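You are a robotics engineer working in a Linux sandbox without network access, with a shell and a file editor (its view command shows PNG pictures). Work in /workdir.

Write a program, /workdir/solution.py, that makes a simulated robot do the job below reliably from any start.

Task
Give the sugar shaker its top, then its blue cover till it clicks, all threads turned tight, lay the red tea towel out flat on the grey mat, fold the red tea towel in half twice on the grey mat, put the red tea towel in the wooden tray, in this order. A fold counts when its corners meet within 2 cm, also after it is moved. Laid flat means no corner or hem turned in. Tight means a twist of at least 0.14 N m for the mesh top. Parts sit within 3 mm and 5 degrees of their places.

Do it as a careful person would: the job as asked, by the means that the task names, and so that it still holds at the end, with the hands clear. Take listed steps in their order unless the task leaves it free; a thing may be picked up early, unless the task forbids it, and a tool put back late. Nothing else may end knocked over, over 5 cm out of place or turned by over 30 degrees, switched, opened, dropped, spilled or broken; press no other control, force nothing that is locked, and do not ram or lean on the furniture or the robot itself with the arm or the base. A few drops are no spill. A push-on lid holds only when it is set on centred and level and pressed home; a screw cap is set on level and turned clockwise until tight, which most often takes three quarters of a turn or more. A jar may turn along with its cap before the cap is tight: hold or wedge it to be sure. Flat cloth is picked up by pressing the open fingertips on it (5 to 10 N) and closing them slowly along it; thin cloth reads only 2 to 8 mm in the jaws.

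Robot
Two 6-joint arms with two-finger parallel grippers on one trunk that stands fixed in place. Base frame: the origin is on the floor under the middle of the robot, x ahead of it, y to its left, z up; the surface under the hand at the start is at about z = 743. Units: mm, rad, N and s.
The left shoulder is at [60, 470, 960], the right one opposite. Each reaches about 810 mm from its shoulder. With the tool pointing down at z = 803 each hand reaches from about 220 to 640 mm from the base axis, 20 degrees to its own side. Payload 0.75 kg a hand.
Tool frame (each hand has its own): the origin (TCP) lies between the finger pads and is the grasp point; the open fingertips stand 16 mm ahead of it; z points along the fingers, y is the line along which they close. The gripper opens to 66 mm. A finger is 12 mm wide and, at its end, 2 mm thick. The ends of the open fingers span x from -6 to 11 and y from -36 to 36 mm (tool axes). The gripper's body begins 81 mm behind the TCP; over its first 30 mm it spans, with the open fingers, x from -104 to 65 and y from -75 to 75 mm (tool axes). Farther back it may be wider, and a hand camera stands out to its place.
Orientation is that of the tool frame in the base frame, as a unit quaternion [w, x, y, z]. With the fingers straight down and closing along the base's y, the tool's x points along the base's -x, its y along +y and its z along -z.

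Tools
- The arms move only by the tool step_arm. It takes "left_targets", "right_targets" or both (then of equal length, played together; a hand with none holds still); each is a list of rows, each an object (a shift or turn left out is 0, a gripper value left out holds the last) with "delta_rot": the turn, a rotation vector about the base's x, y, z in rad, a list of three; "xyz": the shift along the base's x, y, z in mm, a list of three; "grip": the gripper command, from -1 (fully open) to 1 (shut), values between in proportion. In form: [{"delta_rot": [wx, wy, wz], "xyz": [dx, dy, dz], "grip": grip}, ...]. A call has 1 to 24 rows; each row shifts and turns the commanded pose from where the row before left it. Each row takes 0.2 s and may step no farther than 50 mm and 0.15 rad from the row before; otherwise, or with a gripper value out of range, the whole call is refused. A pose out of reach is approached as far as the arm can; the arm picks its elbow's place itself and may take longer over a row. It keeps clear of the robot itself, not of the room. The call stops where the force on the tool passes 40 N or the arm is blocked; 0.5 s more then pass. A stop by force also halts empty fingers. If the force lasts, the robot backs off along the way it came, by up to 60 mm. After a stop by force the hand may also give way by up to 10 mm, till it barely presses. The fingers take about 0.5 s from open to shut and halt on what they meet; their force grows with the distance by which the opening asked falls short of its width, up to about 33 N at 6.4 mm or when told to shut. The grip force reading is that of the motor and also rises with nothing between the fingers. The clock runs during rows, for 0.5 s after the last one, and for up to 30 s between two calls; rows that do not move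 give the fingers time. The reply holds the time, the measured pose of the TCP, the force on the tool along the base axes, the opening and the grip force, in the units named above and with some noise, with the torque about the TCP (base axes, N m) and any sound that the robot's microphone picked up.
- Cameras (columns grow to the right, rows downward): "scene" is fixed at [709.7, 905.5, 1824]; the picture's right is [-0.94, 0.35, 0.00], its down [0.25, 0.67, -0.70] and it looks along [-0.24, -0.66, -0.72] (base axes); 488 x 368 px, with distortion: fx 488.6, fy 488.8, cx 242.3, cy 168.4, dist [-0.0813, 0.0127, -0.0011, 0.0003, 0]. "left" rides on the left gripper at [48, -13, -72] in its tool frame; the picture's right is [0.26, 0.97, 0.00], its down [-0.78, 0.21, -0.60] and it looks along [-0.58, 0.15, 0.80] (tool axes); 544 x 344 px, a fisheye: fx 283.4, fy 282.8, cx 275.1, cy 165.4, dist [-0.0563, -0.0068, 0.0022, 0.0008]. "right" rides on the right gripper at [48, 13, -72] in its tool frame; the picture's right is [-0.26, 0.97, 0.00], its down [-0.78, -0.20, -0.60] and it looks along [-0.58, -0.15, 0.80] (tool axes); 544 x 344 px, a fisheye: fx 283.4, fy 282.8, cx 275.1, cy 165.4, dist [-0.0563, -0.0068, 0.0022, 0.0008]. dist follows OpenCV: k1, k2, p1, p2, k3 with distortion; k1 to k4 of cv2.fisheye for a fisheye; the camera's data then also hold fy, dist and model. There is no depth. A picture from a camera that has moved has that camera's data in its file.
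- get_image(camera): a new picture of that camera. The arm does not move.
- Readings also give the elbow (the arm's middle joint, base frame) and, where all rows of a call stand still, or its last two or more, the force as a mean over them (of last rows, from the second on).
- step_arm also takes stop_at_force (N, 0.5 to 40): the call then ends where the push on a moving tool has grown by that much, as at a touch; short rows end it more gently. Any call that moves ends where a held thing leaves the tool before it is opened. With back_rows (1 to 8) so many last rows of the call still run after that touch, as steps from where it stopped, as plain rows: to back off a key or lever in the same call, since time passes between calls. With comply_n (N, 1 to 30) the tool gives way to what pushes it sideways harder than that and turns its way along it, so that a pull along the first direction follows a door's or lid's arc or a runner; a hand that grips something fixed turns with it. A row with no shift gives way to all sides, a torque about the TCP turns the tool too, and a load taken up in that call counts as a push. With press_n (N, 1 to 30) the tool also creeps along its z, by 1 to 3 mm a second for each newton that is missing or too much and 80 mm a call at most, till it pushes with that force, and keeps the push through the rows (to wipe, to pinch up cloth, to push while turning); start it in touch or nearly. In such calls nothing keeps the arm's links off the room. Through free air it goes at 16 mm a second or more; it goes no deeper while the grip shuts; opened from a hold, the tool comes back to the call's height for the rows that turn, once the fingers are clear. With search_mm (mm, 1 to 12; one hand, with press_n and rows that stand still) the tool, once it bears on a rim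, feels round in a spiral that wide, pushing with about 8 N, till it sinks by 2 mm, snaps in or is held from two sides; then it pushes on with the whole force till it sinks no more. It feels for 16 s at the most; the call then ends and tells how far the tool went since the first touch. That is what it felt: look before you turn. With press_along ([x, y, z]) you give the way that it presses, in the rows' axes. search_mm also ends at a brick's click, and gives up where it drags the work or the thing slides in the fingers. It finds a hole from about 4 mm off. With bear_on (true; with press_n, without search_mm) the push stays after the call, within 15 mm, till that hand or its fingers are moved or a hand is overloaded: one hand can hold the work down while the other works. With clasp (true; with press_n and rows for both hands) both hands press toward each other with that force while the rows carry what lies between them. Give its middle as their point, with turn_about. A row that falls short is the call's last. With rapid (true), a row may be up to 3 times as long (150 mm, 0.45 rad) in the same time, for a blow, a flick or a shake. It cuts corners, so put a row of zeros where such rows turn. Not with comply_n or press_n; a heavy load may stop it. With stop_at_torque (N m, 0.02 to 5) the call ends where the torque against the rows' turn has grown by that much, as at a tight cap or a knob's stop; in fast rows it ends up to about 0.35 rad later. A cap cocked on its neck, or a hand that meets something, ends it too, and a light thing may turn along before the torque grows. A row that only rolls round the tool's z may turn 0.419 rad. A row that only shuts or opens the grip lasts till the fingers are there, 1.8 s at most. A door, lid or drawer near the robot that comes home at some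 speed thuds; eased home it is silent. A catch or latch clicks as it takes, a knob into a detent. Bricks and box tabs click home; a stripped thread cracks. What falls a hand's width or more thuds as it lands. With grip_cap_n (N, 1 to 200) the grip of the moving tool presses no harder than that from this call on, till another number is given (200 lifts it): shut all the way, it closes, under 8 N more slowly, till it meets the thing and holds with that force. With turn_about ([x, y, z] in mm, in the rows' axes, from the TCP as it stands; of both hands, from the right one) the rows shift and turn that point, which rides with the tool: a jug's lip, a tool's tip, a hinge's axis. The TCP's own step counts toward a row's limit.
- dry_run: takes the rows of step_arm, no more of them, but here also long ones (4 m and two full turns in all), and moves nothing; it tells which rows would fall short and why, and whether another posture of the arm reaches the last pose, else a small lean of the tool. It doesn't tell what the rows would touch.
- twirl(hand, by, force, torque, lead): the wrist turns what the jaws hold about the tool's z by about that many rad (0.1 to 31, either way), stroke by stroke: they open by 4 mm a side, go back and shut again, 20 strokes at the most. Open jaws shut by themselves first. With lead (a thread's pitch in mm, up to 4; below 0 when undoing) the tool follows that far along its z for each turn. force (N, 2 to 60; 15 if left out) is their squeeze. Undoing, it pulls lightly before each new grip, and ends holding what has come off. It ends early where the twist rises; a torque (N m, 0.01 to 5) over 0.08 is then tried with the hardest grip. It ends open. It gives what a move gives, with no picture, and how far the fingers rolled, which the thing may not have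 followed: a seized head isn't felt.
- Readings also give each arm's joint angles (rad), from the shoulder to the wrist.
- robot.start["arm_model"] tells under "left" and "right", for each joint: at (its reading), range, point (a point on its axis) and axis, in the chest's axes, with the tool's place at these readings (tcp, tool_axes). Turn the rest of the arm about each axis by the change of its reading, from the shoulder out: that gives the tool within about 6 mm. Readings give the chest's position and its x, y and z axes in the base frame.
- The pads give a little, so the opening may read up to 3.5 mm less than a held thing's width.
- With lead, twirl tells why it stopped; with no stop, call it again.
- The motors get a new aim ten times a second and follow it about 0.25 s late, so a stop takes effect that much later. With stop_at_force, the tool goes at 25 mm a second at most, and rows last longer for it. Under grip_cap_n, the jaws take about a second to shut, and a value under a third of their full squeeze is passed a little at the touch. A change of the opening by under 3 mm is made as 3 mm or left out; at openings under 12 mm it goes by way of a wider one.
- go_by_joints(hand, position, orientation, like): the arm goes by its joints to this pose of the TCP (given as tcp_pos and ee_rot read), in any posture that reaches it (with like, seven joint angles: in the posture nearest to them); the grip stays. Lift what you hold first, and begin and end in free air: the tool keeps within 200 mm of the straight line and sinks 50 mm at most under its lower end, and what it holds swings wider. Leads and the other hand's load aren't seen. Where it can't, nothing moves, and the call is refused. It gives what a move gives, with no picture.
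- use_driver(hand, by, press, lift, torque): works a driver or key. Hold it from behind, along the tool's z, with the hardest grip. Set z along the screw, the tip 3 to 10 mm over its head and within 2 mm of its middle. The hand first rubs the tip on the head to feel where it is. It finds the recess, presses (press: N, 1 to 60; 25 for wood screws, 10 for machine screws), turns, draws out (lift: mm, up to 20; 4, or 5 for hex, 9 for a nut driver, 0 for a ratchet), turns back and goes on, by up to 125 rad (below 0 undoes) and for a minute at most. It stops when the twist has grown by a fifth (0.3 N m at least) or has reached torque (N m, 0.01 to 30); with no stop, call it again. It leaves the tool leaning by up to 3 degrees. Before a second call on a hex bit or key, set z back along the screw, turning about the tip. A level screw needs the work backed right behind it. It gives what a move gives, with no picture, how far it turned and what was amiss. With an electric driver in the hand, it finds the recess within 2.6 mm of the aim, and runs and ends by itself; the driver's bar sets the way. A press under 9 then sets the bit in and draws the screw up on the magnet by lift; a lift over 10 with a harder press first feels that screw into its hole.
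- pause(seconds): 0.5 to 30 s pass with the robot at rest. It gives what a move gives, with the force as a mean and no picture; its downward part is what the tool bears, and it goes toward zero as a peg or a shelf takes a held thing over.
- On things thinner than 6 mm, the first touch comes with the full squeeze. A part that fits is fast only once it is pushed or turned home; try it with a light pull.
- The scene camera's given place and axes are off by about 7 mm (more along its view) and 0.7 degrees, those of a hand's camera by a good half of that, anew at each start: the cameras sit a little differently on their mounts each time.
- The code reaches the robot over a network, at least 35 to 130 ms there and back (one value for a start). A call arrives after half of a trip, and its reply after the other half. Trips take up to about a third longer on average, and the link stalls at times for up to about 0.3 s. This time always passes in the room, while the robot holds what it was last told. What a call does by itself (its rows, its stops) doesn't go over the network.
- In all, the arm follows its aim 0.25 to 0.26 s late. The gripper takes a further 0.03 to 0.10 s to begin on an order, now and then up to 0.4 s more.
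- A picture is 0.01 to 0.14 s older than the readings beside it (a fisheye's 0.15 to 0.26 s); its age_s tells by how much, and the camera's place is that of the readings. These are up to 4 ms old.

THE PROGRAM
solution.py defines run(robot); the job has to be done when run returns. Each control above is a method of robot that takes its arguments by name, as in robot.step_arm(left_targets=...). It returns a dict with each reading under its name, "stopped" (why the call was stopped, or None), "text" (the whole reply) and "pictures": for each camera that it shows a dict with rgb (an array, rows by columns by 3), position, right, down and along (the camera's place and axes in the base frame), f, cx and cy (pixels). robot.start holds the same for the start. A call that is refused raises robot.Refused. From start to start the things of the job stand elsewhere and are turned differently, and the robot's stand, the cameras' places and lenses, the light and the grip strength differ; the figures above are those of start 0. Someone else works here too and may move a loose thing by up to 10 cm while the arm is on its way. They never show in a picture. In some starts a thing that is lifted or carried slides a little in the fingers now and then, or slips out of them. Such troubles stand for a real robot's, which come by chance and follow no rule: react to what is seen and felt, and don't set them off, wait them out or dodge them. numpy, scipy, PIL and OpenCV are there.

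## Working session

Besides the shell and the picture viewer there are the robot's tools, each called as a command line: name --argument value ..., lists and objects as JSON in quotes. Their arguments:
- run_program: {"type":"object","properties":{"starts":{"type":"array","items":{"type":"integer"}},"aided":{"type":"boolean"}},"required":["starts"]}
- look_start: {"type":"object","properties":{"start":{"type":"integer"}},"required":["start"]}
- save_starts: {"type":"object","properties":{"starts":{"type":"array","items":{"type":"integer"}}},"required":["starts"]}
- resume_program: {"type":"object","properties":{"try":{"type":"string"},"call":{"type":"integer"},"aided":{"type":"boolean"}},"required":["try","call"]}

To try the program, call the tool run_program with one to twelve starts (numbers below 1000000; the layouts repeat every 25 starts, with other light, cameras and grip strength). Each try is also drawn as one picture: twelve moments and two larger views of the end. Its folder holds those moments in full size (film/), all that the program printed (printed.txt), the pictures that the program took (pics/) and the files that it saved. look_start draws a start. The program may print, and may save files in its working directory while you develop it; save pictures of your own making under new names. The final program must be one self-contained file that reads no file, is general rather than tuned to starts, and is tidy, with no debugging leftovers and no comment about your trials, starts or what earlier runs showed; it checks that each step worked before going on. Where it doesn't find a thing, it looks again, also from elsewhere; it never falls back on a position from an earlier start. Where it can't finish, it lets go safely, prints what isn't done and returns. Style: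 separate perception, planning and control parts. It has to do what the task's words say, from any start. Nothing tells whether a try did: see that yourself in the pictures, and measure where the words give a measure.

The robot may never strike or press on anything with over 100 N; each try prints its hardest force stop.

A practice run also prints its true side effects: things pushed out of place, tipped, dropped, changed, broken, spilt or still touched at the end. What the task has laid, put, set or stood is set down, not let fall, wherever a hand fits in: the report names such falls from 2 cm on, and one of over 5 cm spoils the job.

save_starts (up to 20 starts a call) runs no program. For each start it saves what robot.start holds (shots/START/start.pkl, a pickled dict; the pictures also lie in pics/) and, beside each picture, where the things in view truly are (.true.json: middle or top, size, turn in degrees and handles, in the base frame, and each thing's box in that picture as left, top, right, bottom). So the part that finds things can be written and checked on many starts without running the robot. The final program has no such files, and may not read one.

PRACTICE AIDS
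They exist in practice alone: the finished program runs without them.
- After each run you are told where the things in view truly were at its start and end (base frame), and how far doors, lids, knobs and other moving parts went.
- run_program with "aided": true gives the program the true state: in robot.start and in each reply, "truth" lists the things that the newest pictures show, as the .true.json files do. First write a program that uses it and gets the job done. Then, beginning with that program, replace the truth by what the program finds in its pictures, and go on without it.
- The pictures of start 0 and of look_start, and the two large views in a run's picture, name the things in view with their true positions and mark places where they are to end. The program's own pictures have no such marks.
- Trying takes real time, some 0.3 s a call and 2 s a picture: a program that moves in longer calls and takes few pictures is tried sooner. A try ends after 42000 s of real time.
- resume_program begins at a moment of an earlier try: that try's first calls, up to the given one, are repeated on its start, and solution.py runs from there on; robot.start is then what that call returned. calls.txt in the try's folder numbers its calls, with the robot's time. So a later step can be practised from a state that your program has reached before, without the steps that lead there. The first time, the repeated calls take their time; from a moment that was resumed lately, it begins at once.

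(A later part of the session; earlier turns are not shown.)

```bash
cd /workdir && cat src/74_fold.py src/90_run.py
```

```text
# ======================================================================================
# Planning: folding the towel and putting it away
# ======================================================================================

PACKET_SIZE = np.array([136.0, 203.0])
HEM_INSET = 13.0
CREASE_DEPTH = 22.0
SWING_LEAN = 0.5
WIDEST_STACK = 15.5

# The first fold, as legs of places ahead of the towel's middle, heights, and tilts of the left and the right hand; the hems
# come down at a flat angle, so that they trail.
DRAPE = (((10, 165, 0, 0), (135, 155, 0.45, 0.3)),
         ((122, 129, 0.4, 0.25), (60, 110, 0.15, 0), (5, 82, 0, 0), (-35, 50, 0.2, 0), (-80, 18, 0.4, 0)))
DRAPE_END = (-100, 8, 0.4, 0)

# The second fold, as legs of angles round the crease's middle (degrees), heights, and reaches beyond its half length.
SWING = (((-90, 60, -3), (-88, 135, -3), (-60, 140, -3), (-25, 130, -3)),
         ((10, 105, -3), (45, 72, 2), (65, 55, 6), (77, 45, 10), (88.5, 32, 12)))
SWING_END = (88.6, 10, 14)

# The way of the packet's folded corner in the tray's frame, as legs of places and courses (degrees); the packet trails
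# behind it and so turns along the tray.
SLED = (((-65, 150, 70, -98), (-68, -30, 70, -92)),
        ((-52, -97, 70, -80), (0, -113, 62, -62), (43, -93, 48, -46), (64, -68, 25, -38)))
SLED_END = (75, -56, 8, -34)


def tilted(azimuth, tilt, lean=0.0):
    """A tool's axes that close across the azimuth, lean toward it and are tilted to its left."""
    return turn(tilt * level_direction(azimuth)) @ tool_pose(np.zeros(3), azimuth, lean)[:3, :3]


def gripping(arm, tip, azimuth, tilt=0.0, least_lean=0.0):
    """The tilted pose with the fingertips at a point that leans no more than the reach asks."""
    for lean in np.arange(least_lean, 1.2, 0.05):
        pose = tip_pose(tip, tilted(azimuth, tilt, lean))
        if arm.reaches(pose) and arm.reaches(shifted(pose, 20 * UP)):
            return pose
    raise Failure("the towel lies out of reach")


def release_crease(rig, hand, outward):
    arm = rig.arms[hand]
    rig.hold_still([hand], [grip_for(arm.opening + 12)])
    rig.move({hand: arm.leaned(arm.tip + 70 * UP + 25 * outward, arm.pose)}, speed=80.0)


def fold_lengthwise(rig, corners):
    """Lifts the flat towel by the middles of its short hems and lays it down doubled; the hands keep hold."""
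    place, poses = towel_place(rig), {}
    leans = {"left": 0.0, "right": SWING_LEAN}
    for hand, arm in rig.arms.items():
        far, near = corners[1, hand].tip, corners[-1, hand].tip
        azimuth = heading(far - near) - np.pi / 2
        middle = at_height((far + near) / 2, MAT_Z + 2) + SIDE[hand] * HEM_INSET * level_direction(azimuth)
        poses[hand] = gripping(arm, middle, azimuth, 0.0, leans[hand])
    rig.move({"right": [shifted(tool_pose(poses["right"][:3, 3], azimuth), 120 * UP) for azimuth in (0.0, -np.pi / 2)]})
    if not pinch(rig, poses, 46.0):
        raise Failure("the fingers closed without the towel")
    span = length(rig.arms["left"].tip - rig.arms["right"].tip)
    shift = np.clip(rig.calibration.mat[1] - 50, -135.0, -20.0) - place[1, 3]

    def station(x, height, *tilts):
        return {hand: gripping(rig.arms[hand], carry(place, [x, shift + SIDE[hand] * span / 2, height]),
                               heading(-place[:3, 1]), tilt, leans[hand]) for hand, tilt in zip(HANDS, tilts)}

    hanging_up, laying = ([station(*point) for point in leg] for leg in DRAPE)
    carry_cloth(rig, through(lifted(rig, HANDS, 58.0), *hanging_up), HANDS, speed=120.0, rest=3)
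    carry_cloth(rig, through(*laying), HANDS, speed=100.0)
    rig.settle(station(*DRAPE_END), speed=80.0, tolerance=3.0)


def pin_end(rig, pivot, radius):
    """Holds the strip's left end down by its hem, near its free corners; gives the strip's half length at them."""
    arm, (across, along) = rig.arms["left"], pivot[:3, :2].T
    expected = carry(pivot, [PACKET_SIZE[0] + 10, radius + HEM_INSET, 0.0])
    corner = ClothMap(look_down(rig, {arm.hand: expected - 30 * across}, 190.0)).corner(expected, -across - along)
    miss = (corner.tip - expected[:2]) @ pivot[:2, :2]
    if not -4.5 < miss[0] < 6 or abs(miss[1]) > 20:
        raise Failure("the first fold did not come out square")
    pose = gripping(arm, at_height(corner.tip, MAT_Z + 6) - 28 * across - 12 * along, heading(-along) - 0.4, 0.0, 0.7)
    rig.move({arm.hand: shifted(pose, 50 * UP)}, grip=SHUT)
    rig.settle({arm.hand: shifted(pose, 12 * UP)}, tolerance=2.0, speed=100.0)
    rig.move({arm.hand: pose}, speed=50.0)
    rig.hold_still([arm.hand], [None] * 3, press_n=4.0, press_along=DOWN, bear_on=True)
    return radius + miss[1] - 2


def fold_across(rig):
    """Swings the right end of the crease round the crease's middle onto its left end; gives the packet's frame."""
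    arm = rig.arms["right"]
    start, goal = (at_height(rig.arms[hand].tip, MAT_Z) for hand in ("right", "left"))
    pivot = frame((start + goal) / 2, turn((heading(goal - start) - np.pi / 2) * UP))
    pivot = shifted(pivot, -CREASE_DEPTH * pivot[:3, 0])
    radius = length(goal - start) / 2
    release_crease(rig, "left", -pivot[:3, 0])
    radii = [radius, pin_end(rig, pivot, radius)]

    def station(angle, height, beyond):
        azimuth = heading(pivot[:3, 0]) + np.radians(angle)
        side, reach = np.clip(-(angle + 40) / 45, -1, 1), np.interp(angle, (0, 75), radii) + beyond
        tip = (pivot[:3, 3] + np.sqrt(reach ** 2 - height ** 2) * level_direction(azimuth)
               + side * CREASE_DEPTH * level_direction(azimuth + np.pi / 2) + height * UP)
        return {arm.hand: gripping(arm, tip, azimuth, -0.4 * np.clip(angle / 60, 0, 1), SWING_LEAN)}

    for leg in SWING:
        carry_cloth(rig, through(*[station(*point) for point in leg]), [arm.hand], speed=110.0)
    pin = rig.arms["left"].pose
    rig.move({"left": [shifted(pin, up * UP + left * LEFT) for up, left in ((5, 0), (15, 15), (50, 70))]}, speed=100.0)
    rig.settle(station(*SWING_END), tolerance=2.0, speed=50.0)
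    release_crease(rig, arm.hand, -pivot[:3, 0])
    retire(rig, ["left"])
    return pivot @ frame([*PACKET_SIZE / 2, 0.0])


def inspect_packet(rig, place, phase):
    """The twice folded towel's corners, from the folded one to the stack of the free ones at the frame's far left."""
    corners = sorted(survey(rig, place, {"right": (0, 60)}, {"right": (0, -60)}).corners().values(),
                     key=lambda corner: corner.tip @ place[:2, :2] @ PACKET_SIZE)
    tips, stack = np.array([corner.tip for corner in corners]), corners[-1]
    if np.any(np.abs(np.sort(length(tips[:3] - stack.tip)) - [*PACKET_SIZE, length(PACKET_SIZE)]) > [30, 30, 55]):
        raise Failure("the folded towel does not lie square")
    z = place[2, 3] + 7
    cloth = ClothMap(look_down(rig, {nearest_hand(rig, stack.tip): stack.tip + 28 * stack.inward}, 170.0, 0.0, 0.1), z)
    free = stacked_tips(cloth, cloth.corner(stack.tip, stack.inward), z + 2, phase)
    if length(free[:, None] - free).max() > WIDEST_STACK:
        raise Failure("the folded towel's corners do not meet")
    retire(rig, ["left"])
    return tips


def find_tray(rig, hint=None):
    """The tray's frame, from close by."""
    hand = "right"
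    tray = spot_tray([rig.look("scene")], 5.0) if hint is None else hint
    targets = [] if tray is None else [tray[:3, 3]]
    for target in targets + [np.array([x, -450.0, TABLE_Z]) for x in (420.0, 600.0)]:
        for _ in range(3):
            tray = spot_tray(look_twice(rig, hand, target, 330.0), 3.0)
            if tray is None:
                break
            if length((tray[:3, 3] - target)[:2]) < 45:
                return tray
            target = tray[:3, 3]
    raise Failure("the wooden tray was not found")


def shovel_corner(rig, arm, tip, inward):
    """Pushes one finger under a folded corner and clamps all its layers on that finger."""
    hand, shares = arm.hand, np.linspace(0, 1, 11)
    openings, poses = 44.0 - 40.0 * shares, []
    for share, opening in zip(shares, openings):
        pose = gripping(arm, at_height(tip, MAT_Z + 1) + (37 * share - 5) * inward, heading(inward) - np.pi / 2, 0.2 + 0.3 * share ** 2)
        poses.append(shifted(pose, opening / 2 * pose[:3, 1]))
    rig.move({hand: shifted(poses[0], 50 * UP)}, grip=grip_for(openings[0]))
    rig.settle({hand: shifted(poses[0], 14 * UP)}, tolerance=2.0, speed=120.0)
    rig.move({hand: poses[0]}, speed=60.0)
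    rig.hold_still([hand], [None] * 3, press_n=6.0, press_along=DOWN)
    rows = [{"xyz": (after - before)[:3, 3].tolist(), "delta_rot": turn_vector(after[:3, :3] @ before[:3, :3].T).tolist(),
             "grip": grip_for(opening)} for before, after, opening in zip(poses, poses[1:], openings[1:])]
    press_through(rig, {hand: rows + [{"xyz": [0.0, 0.0, 0.0], "grip": SHUT}] * 2}, 6.0)
    rig.hold_still([hand], [None, None])


def put_in_tray(rig, tips):
    """Takes the packet by its folded corner and draws it over the tray's rim; gives the tray's frame."""
    arm, tray = rig.arms["right"], find_tray(rig)
    shovel_corner(rig, arm, tips[0], level_direction(heading(tips[-1] - tips[0])))
    if not holds_cloth(arm):
        raise Failure("the fingers did not get the corner of the folded towel")

    def station(x, y, height, course):
        return {arm.hand: arm.leaned(carry(tray, [x, y, height]), tilted(heading(tray[:3, 0]) + np.radians(course + 90), 0.5))}

    carry_cloth(rig, {arm.hand: shifted(arm.pose, 40 * UP - 20 * LEFT)}, [arm.hand], speed=110.0)
    for leg in SLED:
        carry_cloth(rig, through(*[station(*point) for point in leg]), [arm.hand], speed=110.0)
    rig.settle(station(*SLED_END), tolerance=3.0, speed=50.0)
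    outward = tray[:3, :3] @ level_direction(np.radians(SLED_END[3]))
    rig.move({arm.hand: shifted(arm.pose, 8 * UP + 4 * outward)}, speed=15.0, grip=grip_for(36.0), rest=1)
    rig.move({arm.hand: [arm.leaned(arm.tip + shift, arm.pose) for shift in (8 * UP + 12 * outward, 80 * UP + 25 * outward)]},
             speed=80.0)
    return tray


def check_tray(rig, tray, phase):
    """Looks whether the packet lies square and within the tray's rim."""
    tray = find_tray(rig, tray)
    tips = (inspect_packet(rig, tray @ frame(np.zeros(3), turn(np.pi / 2 * UP)), phase) - tray[:2, 3]) @ tray[:2, :2]
    if np.any(np.abs(tips) > TRAY_SIZE / 2 + 18) or length(tips.mean(0)) > 58:
        raise Failure("the folded towel does not lie within the tray")


def fold_and_store(rig):
    cloth = spread_towel(rig)
    corners = cloth.corners()
    phase = plaid_phase(cloth, corners[-1, "right"], MAT_Z + 2)[0]
    fold_lengthwise(rig, corners)
    tips = inspect_packet(rig, fold_across(rig), phase)
    check_tray(rig, put_in_tray(rig, tips), phase)


# ======================================================================================
# The job
# ======================================================================================

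def run(robot):
    rig = Rig(robot)
    steps = [("get ready", lambda: persist(rig, lambda count: calibrate(rig), 2)),
             ("give the sugar shaker its top and its cover", lambda: assemble_shaker(rig)),
             ("lay out and fold the red tea towel and put it in the tray",
              lambda: persist(rig, lambda count: fold_and_store(rig), 12, put_towel_down))]
    try:
        while steps:
            steps[0][1]()
            del steps[0]
        retire(rig, HANDS)
    except Failure as failure:
        print("Stopped:", failure)
    for name, _ in steps:
        print("Not done:", name)
```

```bash
cd /workdir && cat src/30_part_vision.py src/65_shaker.py
```

```text
# ======================================================================================
# Perception: the shaker's parts
# ======================================================================================

# A rim of a round part has a radius, a height, a weight in a fit, and a slope by which it stands out from what rises
# above it, which decides how much of its far side shows. A stretch of wall has a radius, two heights and a weight.
# The level is that of the part's foot over the table; blueness and brightness are ranges for its upper face.
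Part = collections.namedtuple("Part", "name height level grip_depth blueness brightness rims walls")
CAN = Part("shaker can", 82.0, 0.0, 26.0, (-0.2, 0.2), (-0.45, 9.0),
           [(22.8, 82.0, 3.0, 99.0), (24.0, 72.0, 1.5, 0.1), (27.0, 69.3, 1.5, 0.0), (27.0, 0.5, 0.7, -0.2)],
           [(24.0, 73.0, 80.0, 4.0), (27.0, 56.0, 67.0, 3.0), (27.0, 40.0, 55.0, 3.0), (27.0, 15.0, 38.0, 3.0)])
TOP = Part("mesh top", 21.0, 0.0, 18.5, (-0.22, 0.22), (-1.6, -0.15),
           [(23.2, 21.0, 2.0, 99.0), (28.0, 0.0, 1.5, 0.0), (28.0, 12.5, 1.0, 0.5), (24.4, 20.0, 1.0, 1.2),
            (24.4, 13.0, 1.0, 0.0)], [(28.0, 1.0, 11.5, 2.0), (24.4, 14.0, 19.5, 1.0)])
COVER = Part("blue cover", 13.0, 0.0, 10.5, (0.22, 9.0), (-9.0, 9.0),
             [(27.5, 12.5, 2.0, 99.0), (28.0, 0.0, 1.5, 0.0)], [(28.0, 1.0, 11.5, 2.0)])
TOP_ON_CAN = TOP._replace(level=72.5, grip_depth=21.0)
COVER_ON_TOP = COVER._replace(level=85.0, grip_depth=22.0)
GOOD_FIT = 0.43


class PartView:
    """How well the outline of a part, put at trial places, agrees with the edges in one picture."""

    ARCS = 16

    def __init__(self, camera, part):
        self.camera, self.part = camera, part
        logs = np.log(camera.rgb + 20.0)
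        logs -= np.median(logs[logs.min(2) >= np.percentile(logs.min(2), 90)], axis=0)
        self.blueness, self.brightness = cv2.GaussianBlur(logs[..., 2] - logs[..., 0], (0, 0), 0.5), logs.mean(2)
        self.shade = self.blueness if part.blueness[0] > 0 else self.brightness
        self.slopes = {}

    def slope(self, blur):
        blur = round(blur, 1)
        if blur not in self.slopes:
            self.slopes[blur] = blur * np.dstack(np.gradient(cv2.GaussianBlur(self.shade, (0, 0), blur))[::-1])
        return self.slopes[blur]

    def rim_arcs(self, feet, density):
        """For each foot, short arcs of the rims as seen from it, and the weights of those that face the camera."""
        rims = np.repeat(np.array(self.part.rims), self.ARCS, 0)[:, :, None]
        angles = np.tile(np.linspace(0, 2 * np.pi, self.ARCS * density, endpoint=False), len(self.part.rims))
        outward = np.stack([np.cos(angles), np.sin(angles), 0 * angles], 1).reshape(-1, density, 3)
        arcs = rims[:, 0, None] * outward + rims[:, 1, None] * UP
        sight = (self.camera.position - feet)[:, None] - arcs.mean(1)
        shows = np.sum(sight * outward.mean(1), -1) > -rims[:, 3, 0] * sight[..., 2] + 8.0
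        return np.broadcast_to(arcs, (len(feet),) + arcs.shape), shows * rims[:, 2, 0]

    def wall_lines(self, feet, density):
        """The same for the walls' outlines."""
        walls = np.repeat(np.array(self.part.walls), 2, 0)
        sight = (self.camera.position - feet)[:, None, :2]
        share = walls[:, 0] / length(sight)
        angles = np.arctan2(sight[..., 1], sight[..., 0]) + np.arccos(np.minimum(share, 1)) * np.resize([1, -1], len(walls))
        lines = (walls[:, :1] * np.stack([np.cos(angles), np.sin(angles), 0 * angles], -1))[:, :, None]
        steepness = (self.camera.position - feet)[:, 2:] - walls[:, 2]
        return (lines + np.linspace(walls[:, 1], walls[:, 2], density).T[..., None] * UP,
                (share < 0.8) * walls[:, 3] / np.hypot(1, steepness / length(sight)))

    def agreement(self, places, blur_mm, density):
        """Edge strength and weight of the outline in view, for rows of x, y, z and, optionally, two tilts."""
        camera, feet = self.camera, places[:, :3]
        model, weight = (np.concatenate(pair, 1) for pair in zip(self.rim_arcs(feet, density), self.wall_lines(feet, density)))
        if places.shape[1] > 3:
            model = model + np.cross(np.pad(places[:, 3:], ((0, 0), (0, 1)))[:, None, None], model)
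        pixels = camera.project(feet[:, None, None] + model)
        weight = weight * camera.sees(pixels).all(-1)
        along = unit(np.gradient(pixels, axis=2))
        distance = np.median(length(camera.position - feet - self.part.height * UP))
        slope = sample(self.slope(max(0.8, blur_mm * camera.focal[0] / distance)), pixels)
        edge = np.abs(np.mean(slope[..., 0] * along[..., 1] - slope[..., 1] * along[..., 0], -1))
        strength = (edge / (length(slope).mean(-1) + 0.003)) ** 4 * np.minimum(edge / 0.1, 1.0) ** 0.25
        return np.sum(strength * weight, 1), weight.sum(1)

    def face(self, feet):
        """For each foot: whether the part's upper face is in view, has its hue, and has its usual brightness."""
        spots = np.array([[0, 0, 0], [13, 0, 0], [-13, 0, 0], [0, 13, 0], [0, -13, 0]]) + self.part.height * UP
        pixels = self.camera.project(feet[:, None] + spots)
        tests = [self.camera.sees(pixels).sum(1) >= 4]
        for image, (low, high) in ((self.blueness, self.part.blueness), (self.brightness, self.part.brightness)):
            value = np.median(sample(image, pixels), axis=1)
            tests.append(tests[-1] & (value > low) & (value < high))
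        return np.array(tests)


def part_scores(views, places, blur_mm, density):
    strength, weight = np.sum([view.agreement(places, blur_mm, density) for view in views], axis=0)
    return strength / np.maximum(weight, 1.2 * PartView.ARCS * views[0].part.rims[0][2])


def spot_part(cameras, part, area):
    """The likeliest places of the part's foot in an area, the best first."""
    views, grid = [PartView(camera, part) for camera in cameras], Grid(area, 3.0)
    places = np.dstack([grid.xy, np.full(grid.xy.shape[:2], TABLE_Z + 1 + part.level)]).reshape(-1, 3)
    _, likely, usual = np.any([view.face(places) for view in views], axis=0)
    scores = np.zeros(len(places), np.float32)
    for batch in np.array_split(np.flatnonzero(likely), 1 + likely.sum() // 4000) if likely.any() else []:
        scores[batch] = part_scores(views, places[batch], 1.5, 2)
    scores = (scores + 0.06 * usual).reshape(grid.xy.shape[:2])
    peaks = np.flatnonzero((scores == cv2.dilate(scores, disc(6))) & (scores > 0))
    return places[peaks[np.argsort(-scores.flat[peaks])]]


def fit_part(cameras, part, guess, spread):
    """The part's frame near a guess at its foot, and its score; the spread is of x, y, z and, if given, two tilts."""
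    views = [PartView(camera, part) for camera in cameras]
    spread = np.array(spread, float)
    guess = place = np.r_[guess, np.zeros(len(spread) - 3)]
    steps = np.array([1.0, 1.0, 1.0, 0.03, 0.03])[:len(spread)]
    reaches = [np.arange(-int(2.5 * size / step), int(2.5 * size / step) + 1) * step
               for size, step in zip(spread, (1.5, 1.5, 3.0, 1.0, 1.0))]
    moves = np.array(list(itertools.product(*reaches)))
    near = np.array(list(itertools.product((0, -1, 1), repeat=len(spread)))) * steps
    for moves, blur in [(moves, 1.0)] + [(near * size, max(0.7 * size, 0.3)) for size in np.repeat([1.0, 0.5, 0.2], 4)]:
        places = place + moves
        scores = part_scores(views, places, blur, 5)
        place = places[np.argmax(scores - 0.005 * np.sum(((places - guess) / spread) ** 2, 1))]
    score = part_scores(views, place[None], 0.6, 5)[0]
    return frame(place[:3], turn(np.pad(place[3:], (0, 6 - len(place))))), score


def match_parts(cameras, parts, target):
    """Which of the parts shows best near a target: the part, its foot and whether all pictures show it; or None."""
    area, matches = np.repeat(target[:2], 2) + [-170, 170, -200, 200], []
    for part in parts:
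        views = [PartView(camera, part) for camera in cameras]
        for place in spot_part(cameras, part, area)[:4]:
            pose, score = fit_part(cameras, part, place, (3, 3, 2))
            in_view, hue, usual = np.mean([view.face(pose[None, :3, 3])[:, 0] for view in views], axis=0)
            if hue > 0 and score + 0.08 * (usual - 0.4) > GOOD_FIT:
                matches.append((score + 0.1 * (in_view + usual), part, pose[:3, 3], in_view == 1))
    return max(matches, key=lambda match: match[0])[1:] if matches else None

# ======================================================================================
# Planning: finding and moving the shaker's parts
# ======================================================================================

def carrying_height(part):
    """Low, yet so high that a part that slips falls clear of the fingers and is not dragged over."""
    return max(30.0, part.grip_depth + 15) * UP


def foot_at(rig, part, point):
    """The place of the part's foot when it stands at this point of the table or the mat."""
    local = carry(inverse(mat_frame(rig.calibration.mat)), at_height(point, 0))
    return at_height(point, part.level + (MAT_Z if np.all(np.abs(local[:2]) < MAT_SIZE / 2 + 10) else TABLE_Z))


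def search_targets(rig, parts, hints):
    """Where to look for a part: the hints, what the scene camera suggests, then the rest of the table."""
    yield from hints
    retire(rig, HANDS)
    scene = rig.look("scene")
    for pair in zip(*(spot_part([scene], part, TABLE_AREA)[:2] for part in (TOP if parts[0] is CAN else parts[0], parts[0]))):
        yield from pair
    for x, y in itertools.product((660.0, 420.0), (-300.0, 300.0, -100.0, 100.0, -500.0, 500.0)):
        yield np.array([x, y, TABLE_Z])


def find_part(rig, parts, hints):
    """Looks for one of the parts; gives which it is and the place of its foot."""
    searched = []
    for target in search_targets(rig, parts, hints):
        if any(length((target - done)[:2]) < 90 for done in searched):
            continue
        for _ in range(2):
            hand = nearest_hand(rig, target)
            if rig.arms[hand].distance(target) > 830:
                break
            searched.append(target)
            retire(rig, [other(hand)])
            rise(rig, [hand], 890.0)
            match = match_parts([look_down(rig, {hand: target}, 270.0, swing)[0] for swing in (-0.25, 0.25)], parts, target)
            if match is None:
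                break
            part, target, sure = match
            if sure:
                return part, foot_at(rig, part, target)
    raise Failure(f"the {parts[0].name} was not found")


def measure_part(cameras, part, foot, spread=(4, 4, 1.5)):
    pose, score = fit_part(cameras, part, foot, spread)
    if score < GOOD_FIT:
        raise Failure(f"the {part.name} is not where it was")
    return pose


def grasp_pose(part, foot, axes):
    """The fingers on both sides of a part, their ends its grip depth below its top."""
    axes = axes[:3, :3]
    pad, lowest = axes @ [min(5.0, 0.5 + 15 * abs(axes[2, 0])), 0.0, 9.0], (axes @ [10.0, 0.0, 15.5])[2]
    return frame(at_height(foot - pad, foot[2] + part.height - part.grip_depth - lowest), axes)


def holds_part(arm):
    return 50.0 < arm.opening < 58.0


def seat_in_hand(rig, hand, part, seat):
    """The place of a held part's foot in the tool's frame, measured anew, and its tilt."""
    if not holds_part(rig.arms[hand]):
        raise Failure(f"the {part.name} slipped out of the fingers")
    camera, tool = rig.look(hand, hide_arms=False), rig.arms[hand].pose
    pose = measure_part([camera], part, carry(tool, seat), (4, 4, 5, 0.04, 0.04))
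    return carry(inverse(tool), pose[:3, 3]), np.arccos(pose[2, 2])


def close_on_part(rig, hand, part, foot, axes):
    """Centres the open fingers on the part between them and shuts them; gives its foot in the tool's frame."""
    arm = rig.arms[hand]
    foot = at_height(measure_part([rig.look(hand)], part, foot)[:3, 3], foot[2])
    if pose_gap(arm.pose, grasp_pose(part, foot, axes))[0] > 2.0:
        rig.settle({hand: grasp_pose(part, foot, axes)}, tolerance=2.0, speed=50.0)
    seat = carry(inverse(arm.pose), foot) * [1, 0, 1]
    rig.hold_still([hand], [SHUT, None])
    if not holds_part(arm):
        raise Failure(f"the fingers missed the {part.name}")
    return seat


def grip_part(rig, hand, part, foot, axes, roll=0.0):
    """Takes hold of a part after close looks; gives the place of its foot in the tool's frame."""
    back = -axes[:3, 2]
    clear = part.grip_depth / back[2]
    rig.move({hand: shifted(grasp_pose(part, foot, axes), (clear + 70) * back)}, grip=OPEN, speed=240.0)
    if roll:
        rig.roll(hand, roll)
        axes = axes[:3, :3] @ turn(roll * UP)
    rig.move({hand: shifted(grasp_pose(part, foot, axes), (clear + 14) * back)}, speed=120.0, rest=3)
    foot = at_height(measure_part([rig.look(hand)], part, foot)[:3, 3], foot[2])
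    pose = grasp_pose(part, foot, axes)
    rig.settle({hand: shifted(pose, (clear + 8) * back)}, speed=60.0)
    rig.move({hand: pose}, speed=60.0, rest=2)
    if pose_gap(rig.arms[hand].pose, pose)[0] > 7:
        raise Failure(f"the fingers did not get round the {part.name}")
    return close_on_part(rig, hand, part, foot, axes)


def holding(axes, seat, foot):
    """The pose with these axes that brings a held part's foot to a place."""
    return frame(foot - axes[:3, :3] @ seat, axes[:3, :3])


def carry_part(rig, hand, part, route, **options):
    rig.move({hand: route}, **options)
    if not holds_part(rig.arms[hand]):
        raise Failure(f"the {part.name} slipped out of the fingers")


def release_part(rig, hand, part):
    arm = rig.arms[hand]
    rig.hold_still([hand], [OPEN])
    back = -arm.pose[:3, 2]
    rig.move({hand: shifted(arm.pose, (part.grip_depth / back[2] + 20) * back)}, speed=100.0, rest=2)


def set_down(rig, hand, part, seat, foot):
    axes = rig.arms[hand].pose
    rig.move({hand: holding(axes, seat, foot + 8 * UP)}, speed=80.0, rest=1)
    rig.move({hand: holding(axes, seat, foot - 1.5 * UP)}, speed=40.0, rest=2)
    release_part(rig, hand, part)


def carrying_route(rig, arm, part, foot, goal):
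    """Three places, round what lies beside the mat, and the tool's axes at them, with the least lean that reaches them all."""
    near, far = sorted((foot, goal), key=lambda place: place[0])
    mat = rig.calibration.mat
    corner = np.array([min(far[0], mat[0] + 160), mat[1] + SIDE[arm.hand] * 205, max(near[2], far[2])])
    if (far[1] - corner[1]) * (near[1] - corner[1]) > 0:
        corner = (near + far) / 2
    for lean in np.arange(0.0, 1.15, 0.05):
        ends = [arm.bearing(near) + SIDE[arm.hand] * 0.7 * (lean > 0.5), arm.bearing(far)]
        route = [(place, tool_pose(np.zeros(3), azimuth, lean))
                 for place, azimuth in zip((near, corner, far), np.linspace(*ends, 3))]
        if all(arm.reaches(shifted(grasp_pose(part, *station), z * UP)) for station in route for z in (0, 45)):
            return route if near is foot else route[::-1]
    raise Failure(f"the {part.name} is out of reach")


def move_part(rig, part, foot, goal):
    """Carries a part low over the table and sets it down."""
    hand = nearest_hand(rig, max((foot, goal), key=lambda place: abs(place[1])))
    arm = rig.arms[hand]
    retire(rig, [other(hand)])
    rise(rig, [hand], 890.0)
    first, *route = carrying_route(rig, arm, part, foot, goal)
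    seat = grip_part(rig, hand, part, *first)
    carry_part(rig, hand, part, shifted(arm.pose, carrying_height(part)), speed=100.0)
    carry_part(rig, hand, part, [holding(axes, seat, place + carrying_height(part)) for place, axes in route], speed=150.0, rest=3)
    set_down(rig, hand, part, seat_in_hand(rig, hand, part, seat)[0], goal)


def put_back(rig):
    """Lowers what a hand still holds onto whatever is under it, lets go and lifts the hands."""
    for arm in sorted(rig.arms.values(), key=lambda arm: (holds_part(arm), -arm.pose[2, 2])):
        if holds_part(arm) and not holds_part(rig.arms[other(arm.hand)]):
            for _ in range(3):
                before = arm.position[2]
                rig.hold_still([arm.hand], [None] * 12, press_n=5.0, press_along=[0.0, 0.0, -1.0])
                if before - arm.position[2] < 4:
                    break
            rig.move({arm.hand: arm.pose})
        if arm.opening < FULL_OPENING - 3:
            rig.hold_still([arm.hand], [OPEN])
        if arm.position[2] < 890:
            rig.move({arm.hand: shifted(arm.pose, -60 * arm.pose[:3, 2])}, speed=100.0)
    rise(rig, HANDS, 900.0)


def persist(rig, step, tries, recover=put_back):
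    """Runs a step, which is told how many tries have failed, until it works; a picture that defies measuring fails it too."""
    for count in range(tries):
        try:
            return step(count)
        except (Failure, ValueError, cv2.error) as failure:
            print("Setback:", failure)
            with contextlib.suppress(Failure):
                recover(rig)
            if count == tries - 1:
                raise Failure(failure) from failure


def fetch_part(rig, parts, goal, hints=()):
    """Finds one of the parts and stands it at the goal; gives which it is, its foot and where it was found."""
    found, hints = [], list(hints)

    def step(count):
        if count:
            hints[:0] = [arm.position for arm in rig.arms.values() if abs(arm.position[1]) < 560] + found[-1:]
        part, foot = find_part(rig, parts, hints)
        found.append(foot)
        if length((foot - goal)[:2]) > 12:
            move_part(rig, part, foot, foot_at(rig, part, goal))
            foot = foot_at(rig, part, goal)
        return part, foot, found[0]

    return persist(rig, step, 4)


# ======================================================================================
# Planning: assembling the shaker
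# ======================================================================================

WOUND_BACK = -2.75
TIGHT_TORQUE = 0.3
SCREWING_LIFT = 48.0
DRIFT_PER_NEWTON = 0.38


def work_place(rig):
    """A place on the mat that both hands reach from straight above."""
    return np.array([rig.calibration.mat[0] - MAT_SIZE[0] / 2 + 55, 0.0, MAT_Z])


def staging_place(rig, hand):
    mat = rig.calibration.mat
    return np.array([work_place(rig)[0] + 50, np.clip(SIDE[hand] * 150, mat[1] - 195, mat[1] + 195), MAT_Z])


def upright(arm, point):
    return tool_pose(np.zeros(3), arm.bearing(point))


def return_part(rig, hand, part, seat, foot):
    """Takes a part that is held over the shaker back to where it stood."""
    arm = rig.arms[hand]
    if holds_part(arm):
        high = MAT_Z + COVER_ON_TOP.level + 40
        rig.move({hand: [holding(arm.pose, seat, at_height(place, high)) for place in (carry(arm.pose, seat), foot)]
                  + [holding(arm.pose, seat, foot + carrying_height(part))]}, speed=150.0)


def set_on(rig, hand, part, foot, base, base_foot, roll=0.0):
    """Takes a part from straight above and sets it centred on the base part; gives its foot in the tool's frame."""
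    arm = rig.arms[hand]
    seat = grip_part(rig, hand, part, foot, upright(arm, foot), roll)
    axes, mouth = arm.pose, base_foot + base.height * UP
    sideways = axes[:3, 1] * np.sign(axes[:3, 1] @ (foot - mouth))
    try:
        carry_part(rig, hand, part, holding(axes, seat, at_height(foot, mouth[2] + 30)), speed=150.0)
        cameras = []
        for side in (1, -1):
            carry_part(rig, hand, part, holding(axes, seat, mouth + 35 * UP + 68 * side * sideways - 8 * axes[:3, 0]),
                       speed=150.0, rest=3)
            cameras.append(rig.look(hand))
            cameras[-1].mask(carry(arm.pose, seat) + [32 * level_direction(angle) + z * UP for angle in np.arange(0, 6.2, 0.4)
                                                      for z in (-3, part.height + 3)])
        mouth = measure_part(cameras, base, base_foot, (8, 8, 1.5))[:3, 3] + base.height * UP
        carry_part(rig, hand, part, holding(axes, seat, mouth + 25 * UP), speed=120.0, rest=3)
        seat, tilt = seat_in_hand(rig, hand, part, seat)
        if tilt > 0.14 or length(seat[:2]) > 5:
            raise Failure(f"the {part.name} slid in the fingers")
    except Failure:
        return_part(rig, hand, part, seat, foot)
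        raise
    rig.settle({hand: holding(axes, seat, mouth + 8 * UP)}, tolerance=1.0, speed=60.0)
    rig.move({hand: holding(axes, seat, mouth - 4 * UP)}, speed=30.0)
    return seat


def steady_can(rig, helper, axis):
    """Takes the lifted can from the side; gives the poses by which the hand can leave again."""
    grip = frame(at_height(axis, MAT_Z + SCREWING_LIFT + 36), facing(helper, np.zeros(3), 1.5)[:3, :3])
    grip = shifted(grip, -4 * grip[:3, 2])
    ready = shifted(grip, -85 * grip[:3, 2])
    away = shifted(ready, [0, SIDE[helper] * 60, 110])
    rig.move({helper: [away, ready]}, grip=OPEN, speed=240.0)
    rig.settle({helper: shifted(grip, -50 * grip[:3, 2])}, tolerance=2.0, speed=100.0)
    rig.move({helper: grip}, speed=80.0)
    rig.hold_still([helper], [SHUT, None])
    return [ready, away]


def screwing_stroke(rig, hand, seat):
    """Takes a new hold of the top and turns it; gives its foot in the tool's frame and whether it is tight."""
    arm = rig.arms[hand]
    foot, place = carry(arm.pose, seat), arm.position
    rig.hold_still([hand], [OPEN])
    rig.roll(hand, WOUND_BACK - arm.joints[5])
    rig.move({hand: frame(place, arm.pose[:3, :3])}, speed=50.0, rest=2)
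    foot = measure_part([rig.look(hand, hide_arms=False)], TOP, foot, (3, 3, 5, 0.04, 0.04))[:3, 3]
    rig.settle({hand: grasp_pose(TOP, foot, upright(arm, foot)[:3, :3] @ turn(WOUND_BACK * UP))}, tolerance=2.0, speed=50.0)
    seat = carry(inverse(arm.pose), foot) * [1, 0, 1]
    rig.hold_still([hand], [SHUT, None])
    if not holds_part(arm):
        raise Failure("the fingers missed the mesh top")
    rig.roll(hand, -2 * WOUND_BACK, 0.15, stop_at_torque=TIGHT_TORQUE / 2)
    for _ in range(40):
        if arm.moment[2] > TIGHT_TORQUE or arm.joints[5] > -WOUND_BACK - 0.1:
            break
        rig.roll(hand, 0.03)
    return seat, arm.moment[2] > TIGHT_TORQUE


def screw_on_top(rig, base, foot, hints):
    """Starts the top on the standing can, lifts both, and turns it tight while the other hand holds the can."""
    hand, helper = "right", "left"
    arm, staging = rig.arms[hand], staging_place(rig, hand)
    if base is CAN:
        seat = set_on(rig, hand, TOP, fetch_part(rig, [TOP], staging, hints)[1], CAN, foot, WOUND_BACK)
    else:
        retire(rig, [helper])
        seat = grip_part(rig, hand, TOP, foot, upright(arm, foot), WOUND_BACK)
    rig.hold_still([hand], [None] * 3, press_n=6.0)
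    rig.roll(hand, -2 * WOUND_BACK, 0.25, press_n=6.0)
    carry_part(rig, hand, TOP, shifted(arm.pose, SCREWING_LIFT * UP), speed=80.0, rest=2)
    way_out = steady_can(rig, helper, carry(arm.pose, seat))
    caught, tight = holds_part(rig.arms[helper]), False
    for _ in range(3 * caught):
        seat, tight = screwing_stroke(rig, hand, seat)
        if tight:
            break
    rig.hold_still([helper], [OPEN])
    rig.move({helper: way_out})
    if not caught:
        return_part(rig, hand, TOP, seat, staging)
    if not tight:
        raise Failure("the mesh top did not screw tight")
    foot = foot_at(rig, TOP_ON_CAN, foot)
    set_down(rig, hand, TOP, seat_in_hand(rig, hand, TOP, seat)[0], foot)
    pose = measure_part([rig.look(hand)], TOP, foot, (4, 4, 5, 0.04, 0.04))
    if pose[2, 3] > foot[2] + 4.5:
        raise Failure("the mesh top does not sit down on the can")
    return foot_at(rig, TOP_ON_CAN, pose[:3, 3])


def press_till_click(rig, hand, foot):
    """Presses the cover's middle with two fingertips, harder and harder, till it is heard to click."""
    arm, face = rig.arms[hand], foot + COVER.height * UP
    axes, outward = upright(arm, face), level_direction(arm.bearing(face))
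    rig.settle({hand: tip_pose(face + 12 * UP, axes)}, grip=grip_for(30.0), speed=80.0)
    rig.move({hand: tip_pose(face - UP, axes)}, speed=40.0)
    for force in (10.0, 15.0, 20.0, 25.0, 30.0):
        rows = [{"xyz": (-DRIFT_PER_NEWTON * 5.0 / 2 * outward).tolist()}] * 2 + [{"xyz": [0.0, 0.0, 0.0]}] * 3
        rig.send({hand: rows}, press_n=force)
        if rig.clicked:
            break
    rig.move({hand: arm.pose})
    rig.move({hand: shifted(arm.pose, 25 * UP)}, speed=80.0)
    rig.hold_still([hand], [OPEN])


def click_on_cover(rig, base, foot):
    hand = "left"
    arm = rig.arms[hand]
    if base is TOP_ON_CAN:
        cover = fetch_part(rig, [COVER], staging_place(rig, hand))[1]
        rig.clicked = False
        seat = set_on(rig, hand, COVER, cover, TOP, foot)
    else:
        retire(rig, [other(hand)])
        rig.clicked = False
        seat = grip_part(rig, hand, COVER_ON_TOP, foot, upright(arm, foot), 1.2)
    rig.hold_still([hand], [None] * 4, press_n=8.0)
    foot = foot_at(rig, COVER_ON_TOP, carry(arm.pose, seat))
    rig.move({hand: arm.pose})
    release_part(rig, hand, COVER)
    if not rig.clicked:
        foot = measure_part([rig.look(hand)], COVER, foot + UP, (4, 4, 5, 0.04, 0.04))[:3, 3]
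        press_till_click(rig, hand, foot)
    if not rig.clicked:
        raise Failure("the blue cover did not click")
    return foot_at(rig, COVER_ON_TOP, foot)


def assemble_shaker(rig):
    """Assembles the shaker on the mat and stands it where its can was found."""
    place = work_place(rig)
    _, can, home = fetch_part(rig, [CAN], place)

    def shaker(parts, foot, count):
        """Its uppermost part and that part's foot; after a setback it is looked for and brought back."""
        return fetch_part(rig, parts, place, [place])[:2] if count else (parts[0], foot)

    try:
        top = persist(rig, lambda count: screw_on_top(rig, *shaker([CAN, TOP_ON_CAN], can, count),
                                                      [staging_place(rig, "right")] * (count > 0) + [home]), 4)
        persist(rig, lambda count: click_on_cover(rig, *shaker([TOP_ON_CAN, COVER_ON_TOP], top, count)), 4)
    finally:
        fetch_part(rig, [COVER_ON_TOP, TOP_ON_CAN, CAN], home, [place])
```

```bash
cd /workdir && cat src/50_control.py src/60_setup.py
```

```text
# ======================================================================================
# Control
# ======================================================================================

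OPEN, SHUT = -1.0, 1.0
FULL_OPENING = 66.0
ROW_TIME = 0.2
PRESS_LEAD = 10.0


def grip_for(opening):
    return float(np.clip(1 - 2 * opening / FULL_OPENING, OPEN, SHUT))


def read_pose(reply, hand):
    w, x, y, z = reply[hand + "_ee_rot"]
    return frame(reply[hand + "_tcp_pos"], Rotation.from_quat([x, y, z, w]).as_matrix())


class Arm:
    """One arm: its true pose, and commands that make up for its joints' friction and sag."""

    def __init__(self, hand, calibration):
        self.hand, self.calibration, self.chain = hand, calibration, calibration.chains[hand]
        self.lead = np.zeros(6)
        self.joints = None
        self.hold = None

    def read(self, reply):
        self.joints = np.array(reply[self.hand + "_joint angles"])[Chain.JOINTS]
        self.reading = read_pose(reply, self.hand)
        self.opening = reply[self.hand + "_grip_width"]
        self.squeeze = reply[self.hand + "_grasp_force"]
        self.moment = np.array(reply[self.hand + "_moment"])

    @property
    def pose(self):
        return self.calibration.correction(self.hand, self.joints) @ self.reading

    @property
    def position(self):
        return self.pose[:3, 3]

    @property
    def tip(self):
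        return carry(self.pose, TIP)

    def balls(self):
        """Centres and radii of balls that together enclose the arm."""
        joints = self.chain.links(self.joints + self.calibration.offsets[self.hand])[2]
        links = np.vstack([np.linspace(joints[1], joints[2], 7), np.linspace(joints[2], joints[4], 7)])
        return (np.vstack([links, carry(self.pose, HAND_BALLS[:, :3])]),
                np.r_[np.full(7, 65.0), np.full(7, 50.0), HAND_BALLS[:, 3]])

    def bearing(self, point):
        """The direction from this arm's shoulder to a point."""
        return heading(np.asarray(point)[:2] - self.chain.shoulder[:2])

    def distance(self, point):
        return length(np.asarray(point)[:2] - self.chain.shoulder[:2])

    def joints_for(self, goal):
        """Joint angles for a pose in the usual posture, and the miss in mm."""
        waist = self.chain.home[0] + self.chain.axes[0, 2] * wrap(self.bearing(goal[:3, 3])
                                                                  - self.bearing(self.chain.points[4]))
        return self.chain.solve(goal, np.array([waist, 0.4, 1.5, 0.0, 1.1, 0.0]))

    def reaches(self, goal):
        joints, miss = self.joints_for(goal)
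        return miss < 0.5 and joints[1] < 1.14 and joints[2] > 0.6 and abs(joints[5]) < 2.9

    def leaned(self, tip, axes):
        """The pose with the fingertips at a point, leaned outward from these axes as far as the reach asks."""
        hinge = np.cross(level_direction(self.bearing(tip)), UP)
        for lean in np.arange(0.0, 1.7, 0.05):
            pose = tip_pose(tip, turn(hinge * lean) @ axes[:3, :3])
            if self.reaches(pose):
                return pose
        raise Failure(f"a place is out of the {self.hand} arm's reach")

    def friction_and_sag(self, joints):
        radius = self.distance(self.chain.links(joints)[2][4])
        return (np.array([0.0025, 0.008 + 2.3e-5 * radius, 0.007, 0.0015, 0.003, 0.002]),
                np.array([0.0, 0.004 - 3.7e-5 * radius, -0.005, 0.0, 0.0, 0.0]))

    def rebase(self, push):
        """Notes that the robot has set its commanded pose this far beyond the measured one."""
        command = self.chain.solve(shifted(self.chain.pose(self.joints), push), self.joints)[0]
        self.lead = command - self.joints - self.friction_and_sag(self.joints)[1]

    def rows(self, poses):
        """The shifts and turns, one for each pose, that take the tool through these true poses."""
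        offsets = self.calibration.offsets[self.hand]
        joints, lead = self.joints, self.lead
        aim = self.chain.pose(joints + lead + self.friction_and_sag(joints)[1])
        steps = []
        for pose in poses:
            wanted = self.chain.solve(pose, joints + offsets)[0] - offsets
            friction, sag = self.friction_and_sag(wanted)
            lead = np.clip(lead + (wanted - joints) * np.maximum(friction / 0.002, 1.0), -friction, friction)
            command = self.chain.pose(wanted + lead + sag)
            steps.append(np.r_[command[:3, 3] - aim[:3, 3], turn_vector(command[:3, :3] @ aim[:3, :3].T)])
            joints, aim = wanted, command
        self.plan = (self.joints, joints, lead)
        return np.array(steps)

    def review(self):
        """Updates the joints' lead after the planned rows have run."""
        before, wanted, lead = self.plan
        friction = self.friction_and_sag(wanted)[0]
        moved = self.joints - before
        sliding = (np.abs(moved) > 0.004) & (moved * lead > 0)
        self.lead = np.where(sliding, np.sign(lead) * friction,
                             np.clip(lead + wanted - self.joints, -friction, friction))


class Rig:
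    """Both arms and the cameras, in true base coordinates."""

    def __init__(self, robot):
        self.robot, start = robot, robot.start
        chest = np.array(start["chest position"])
        chains = {hand: Chain(start["arm_model"][hand], chest) for hand in HANDS}
        seats = {hand: inverse(read_pose(start, hand)) @ Camera(start["pictures"][hand]).pose for hand in HANDS}
        self.calibration = Calibration(chains, seats)
        self.arms = {hand: Arm(hand, self.calibration) for hand in HANDS}
        self.steady = True
        self.clicked = False
        self.note(start)

    def call(self, control, **arguments):
        try:
            return getattr(self.robot, control)(**arguments)
        except self.robot.Refused as refusal:
            raise Failure(f"the robot refused a call: {refusal}") from refusal

    def note(self, reply):
        self.clicked |= any(line.startswith("heard") and ("snap" in line or "click" in line)
                            for line in reply.get("text", "").splitlines())
        for arm in self.arms.values():
            arm.read(reply)
        return reply

    def pause(self, seconds=0.5):
        self.steady = True
        return self.note(self.call("pause", seconds=seconds))

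    def shot(self, name):
        """An uncorrected picture with the joint angles that go with it."""
        if not self.steady:
            self.pause()
        camera = Camera(self.call("get_image", camera=name)["pictures"][name])
        if name == "scene":
            return name, camera, None
        camera.mask_fingers(camera.pose @ inverse(self.calibration.seat(name)), self.arms[name].opening)
        return name, camera, self.arms[name].joints

    def look(self, name, hide_arms=True):
        camera = self.calibration.corrected(*self.shot(name))
        for hand in HANDS:
            if hide_arms and hand != name:
                camera.mask_balls(*self.arms[hand].balls())
        return camera

    def send(self, rows, **options):
        """Plays rows (lists of dicts by hand) in as many calls as needed; ends at a stop."""
        count = len(next(iter(rows.values())))
        self.steady = False
        for first in range(0, count, 24):
            targets = {hand + "_targets": part[first:first + 24] for hand, part in rows.items()}
            reply = self.note(self.call("step_arm", **targets, **options))
            if reply["stopped"]:
                break
        for arm in (self.arms[hand] for hand in rows):
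            if reply["stopped"]:
                arm.rebase(np.zeros(3))
            elif "press_n" in options:
                arm.rebase(PRESS_LEAD * unit(options.get("press_along", arm.reading[:3, 2])))
        return reply

    def move(self, goals, speed=200.0, grip=None, rest=0, **options):
        """Moves hands in straight lines to a pose each, or through equally long lists of poses."""
        routes = {hand: [self.arms[hand].pose] + (goal if isinstance(goal, list) else [goal])
                  for hand, goal in goals.items()}
        poses = {hand: [] for hand in routes}
        for leg in range(1, len(next(iter(routes.values())))):
            gaps = np.array([pose_gap(route[leg - 1], route[leg]) for route in routes.values()]).max(0)
            count = max(1, int(np.ceil(max(gaps[0] / (speed * ROW_TIME), gaps[1] / min(0.13, speed / 600)) - 0.1)))
            for hand, route in routes.items():
                poses[hand] += [blend(route[leg - 1], route[leg], (k + 1) / count) for k in range(count)]
        steps = {hand: self.arms[hand].rows(part) for hand, part in poses.items()}
        sizes = np.max([np.maximum(length(part[:, :3]) / 49.0, length(part[:, 3:]) / 0.147)
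                        for part in steps.values()], axis=0)
        rows = {hand: [] for hand in steps}
        for hand, part in steps.items():
            for step, pieces in zip(part, np.maximum(np.ceil(sizes), 1).astype(int)):
                rows[hand] += [{"xyz": (step[:3] / pieces).tolist(), "delta_rot": (step[3:] / pieces).tolist()}] * pieces
            rows[hand] += [{"xyz": [0.0, 0.0, 0.0]}] * rest
            if grip is not None:
                rows[hand] = [dict(row, grip=grip) for row in rows[hand]]
        reply = self.send(rows, **options)
        for hand in routes:
            if not reply["stopped"] and "press_n" not in options:
                self.arms[hand].review()
        self.steady = rest >= 2 and not reply["stopped"]
        return reply

    def settle(self, goals, tolerance=1.5, speed=200.0, grip=None):
        """Moves hands to poses and corrects what is left of the way; gives the largest miss in mm."""
        for attempt in range(4):
            self.move(goals, speed=speed if attempt == 0 else 50.0, grip=grip, rest=2)
            gaps = {hand: pose_gap(self.arms[hand].pose, goal[-1] if isinstance(goal, list) else goal)
                    for hand, goal in goals.items()}
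            misses = {hand: max(gap[0], 100 * gap[1]) for hand, gap in gaps.items()}
            goals = {hand: goal[-1] if isinstance(goal, list) else goal
                     for hand, goal in goals.items() if misses[hand] > tolerance}
            if not goals:
                break
        return max(misses.values())

    def roll(self, hand, angle, step=0.4, **options):
        """Turns a tool about its own axis; positive is clockwise as the hand sees it."""
        count = max(1, int(np.ceil(abs(angle) / step)))
        row = {"delta_rot": (self.arms[hand].reading[:3, 2] * angle / count).tolist()}
        return self.send({hand: [row] * count}, **options)

    def untangle(self, hand, pose):
        """Takes an arm in free air to a pose by its joints, which restores the usual posture."""
        arm = self.arms[hand]
        x, y, z, w = Rotation.from_matrix(pose[:3, :3]).as_quat()
        like = np.insert(arm.joints_for(pose)[0], 2, 0.0)
        self.note(self.call("go_by_joints", hand=hand, position=pose[:3, 3].tolist(), orientation=[w, x, y, z],
                            like=like.tolist()))
        self.steady = False
        arm.rebase(np.zeros(3))

    def hold_still(self, hands, grips, **options):
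        """Rows without a shift, one for each grip value (None keeps the grip)."""
        rows = [{"xyz": [0.0, 0.0, 0.0]} if grip is None else {"grip": grip} for grip in grips]
        return self.send({hand: rows for hand in hands}, **options)

# ======================================================================================
# Planning: getting ready
# ======================================================================================

TRAVEL_Z = 960.0
CAMERA_LEAN = 0.64


def rest_pose(hand):
    return tool_pose([340.0, SIDE[hand] * 600.0, 1020.0], SIDE[hand] * 0.3)


def viewing_pose(rig, hand, eye, target, azimuth):
    """The tool pose that puts its camera at the eye, aimed at the target, with the fingers toward the azimuth."""
    along = unit(np.asarray(target, float) - eye)
    right = unit(np.cross(level_direction(azimuth), along))
    camera = frame(eye, np.array([right, np.cross(along, right), along]).T)
    return camera @ inverse(rig.calibration.seats[hand])


def facing(hand, tip, lean, inward=np.pi / 2):
    """A pose in which the hand points from its own side toward the other hand's."""
    return tip_pose(tip, tool_pose(np.zeros(3), -SIDE[hand] * inward, lean))


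def nearest_hand(rig, point):
    return min(HANDS, key=lambda hand: rig.arms[hand].distance(point))


def overlooking(rig, hand, target, height, swing=0.0, ahead=0.3):
    """A pose for a picture of a place on the table; the camera aims past it by a share of its height."""
    arm = rig.arms[hand]
    azimuth = arm.bearing(target) + swing
    target = at_height(target, MAT_Z)
    for setback in (0.35, 0.6, 0.9, 1.3):
        eye = target + height * (UP - setback * level_direction(azimuth))
        pose = viewing_pose(rig, hand, eye, target + ahead * height * level_direction(azimuth), azimuth)
        if arm.reaches(pose):
            break
    return pose


def look_down(rig, targets, height, swing=0.0, ahead=0.3):
    """Pictures from above of one place for each hand."""
    rig.move({hand: overlooking(rig, hand, target, height, swing, ahead) for hand, target in targets.items()},
             grip=OPEN, rest=3)
    return [rig.look(hand) for hand in targets]


def look_twice(rig, hand, target, height):
    """Two pictures of one place that make up for what the fingers hide."""
    return [look_down(rig, {hand: target}, height, swing, ahead)[0] for swing, ahead in ((-0.4, 0.1), (0.4, 0.4))]


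def rise(rig, hands, z=TRAVEL_Z - 40):
    """Lifts hands to a height, drawing them back where the reach asks, and unwinds their wrists."""
    lifts = {}
    for hand in hands:
        arm = rig.arms[hand]
        lift = shifted(arm.pose, UP * max(z - arm.position[2], 0))
        while arm.chain.solve(lift, arm.joints)[1] > 0.5 and arm.distance(lift[:3, 3]) > 500:
            lift = shifted(lift, -15 * level_direction(arm.bearing(lift[:3, 3])))
        lifts[hand] = lift
    if any(pose_gap(lifts[hand], rig.arms[hand].pose)[0] > 5 for hand in hands):
        rig.move(lifts, speed=200.0)
    for hand in hands:
        if abs(rig.arms[hand].joints[5]) > 1.6 and abs(rig.arms[hand].joints[3]) < 0.8:
            rig.roll(hand, -rig.arms[hand].joints[5])


def retire(rig, hands):
    """Lifts hands and takes them out to their sides, in the usual posture."""
    hands = [hand for hand in hands if pose_gap(rig.arms[hand].pose, rest_pose(hand))[0] > 25]
    if hands:
        rise(rig, hands)
        rig.move({hand: rest_pose(hand) for hand in hands}, speed=240.0)
    for hand in hands:
        if abs(rig.arms[hand].joints[3]) > 1.5 or pose_gap(rig.arms[hand].pose, rest_pose(hand))[1] > 0.3:
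            rig.untangle(hand, rest_pose(hand))


def calibrate(rig):
    """Finds the mat and calibrates the arms and cameras on it."""
    calibration = rig.calibration
    retire(rig, HANDS)
    shots = [rig.shot("scene")]
    calibration.mat = find_mat([shots[0][1]])
    if calibration.mat is None:
        rig.move({hand: tool_pose([330.0, SIDE[hand] * 260.0, 1080.0], -SIDE[hand] * 1.1) for hand in HANDS}, rest=2)
        calibration.mat = find_mat([rig.shot(hand)[1] for hand in HANDS])
    if calibration.mat is None:
        raise Failure("the grey mat was not found")
    centre = at_height(calibration.mat, MAT_Z)
    stations = [(0, 330, 330, 0.0), (-170, 290, 250, 0.5), (-220, 170, 330, 0.0), (-150, 170, 210, -0.5),
                (-70, 210, 320, -0.6), (-40, 240, 200, 0.0), (20, 300, 250, 0.4)]
    for x, y, z, twist in stations:
        goals = {}
        for hand in HANDS:
            eye = centre + [x, SIDE[hand] * (y + 20), z]
            target = centre + [0.2 * x, 0.2 * SIDE[hand] * y, 0]
            goals[hand] = viewing_pose(rig, hand, eye, target, heading(target - eye) + SIDE[hand] * twist)
        rig.move(goals, speed=240.0, rest=3)
        shots += [rig.shot(hand) for hand in HANDS]
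    agreeing = np.array(calibration.fit(shots))
    if min(np.median(agreeing[1::2]), np.median(agreeing[2::2])) < 20:
        raise Failure("the hand cameras could not be calibrated on the mat")
```

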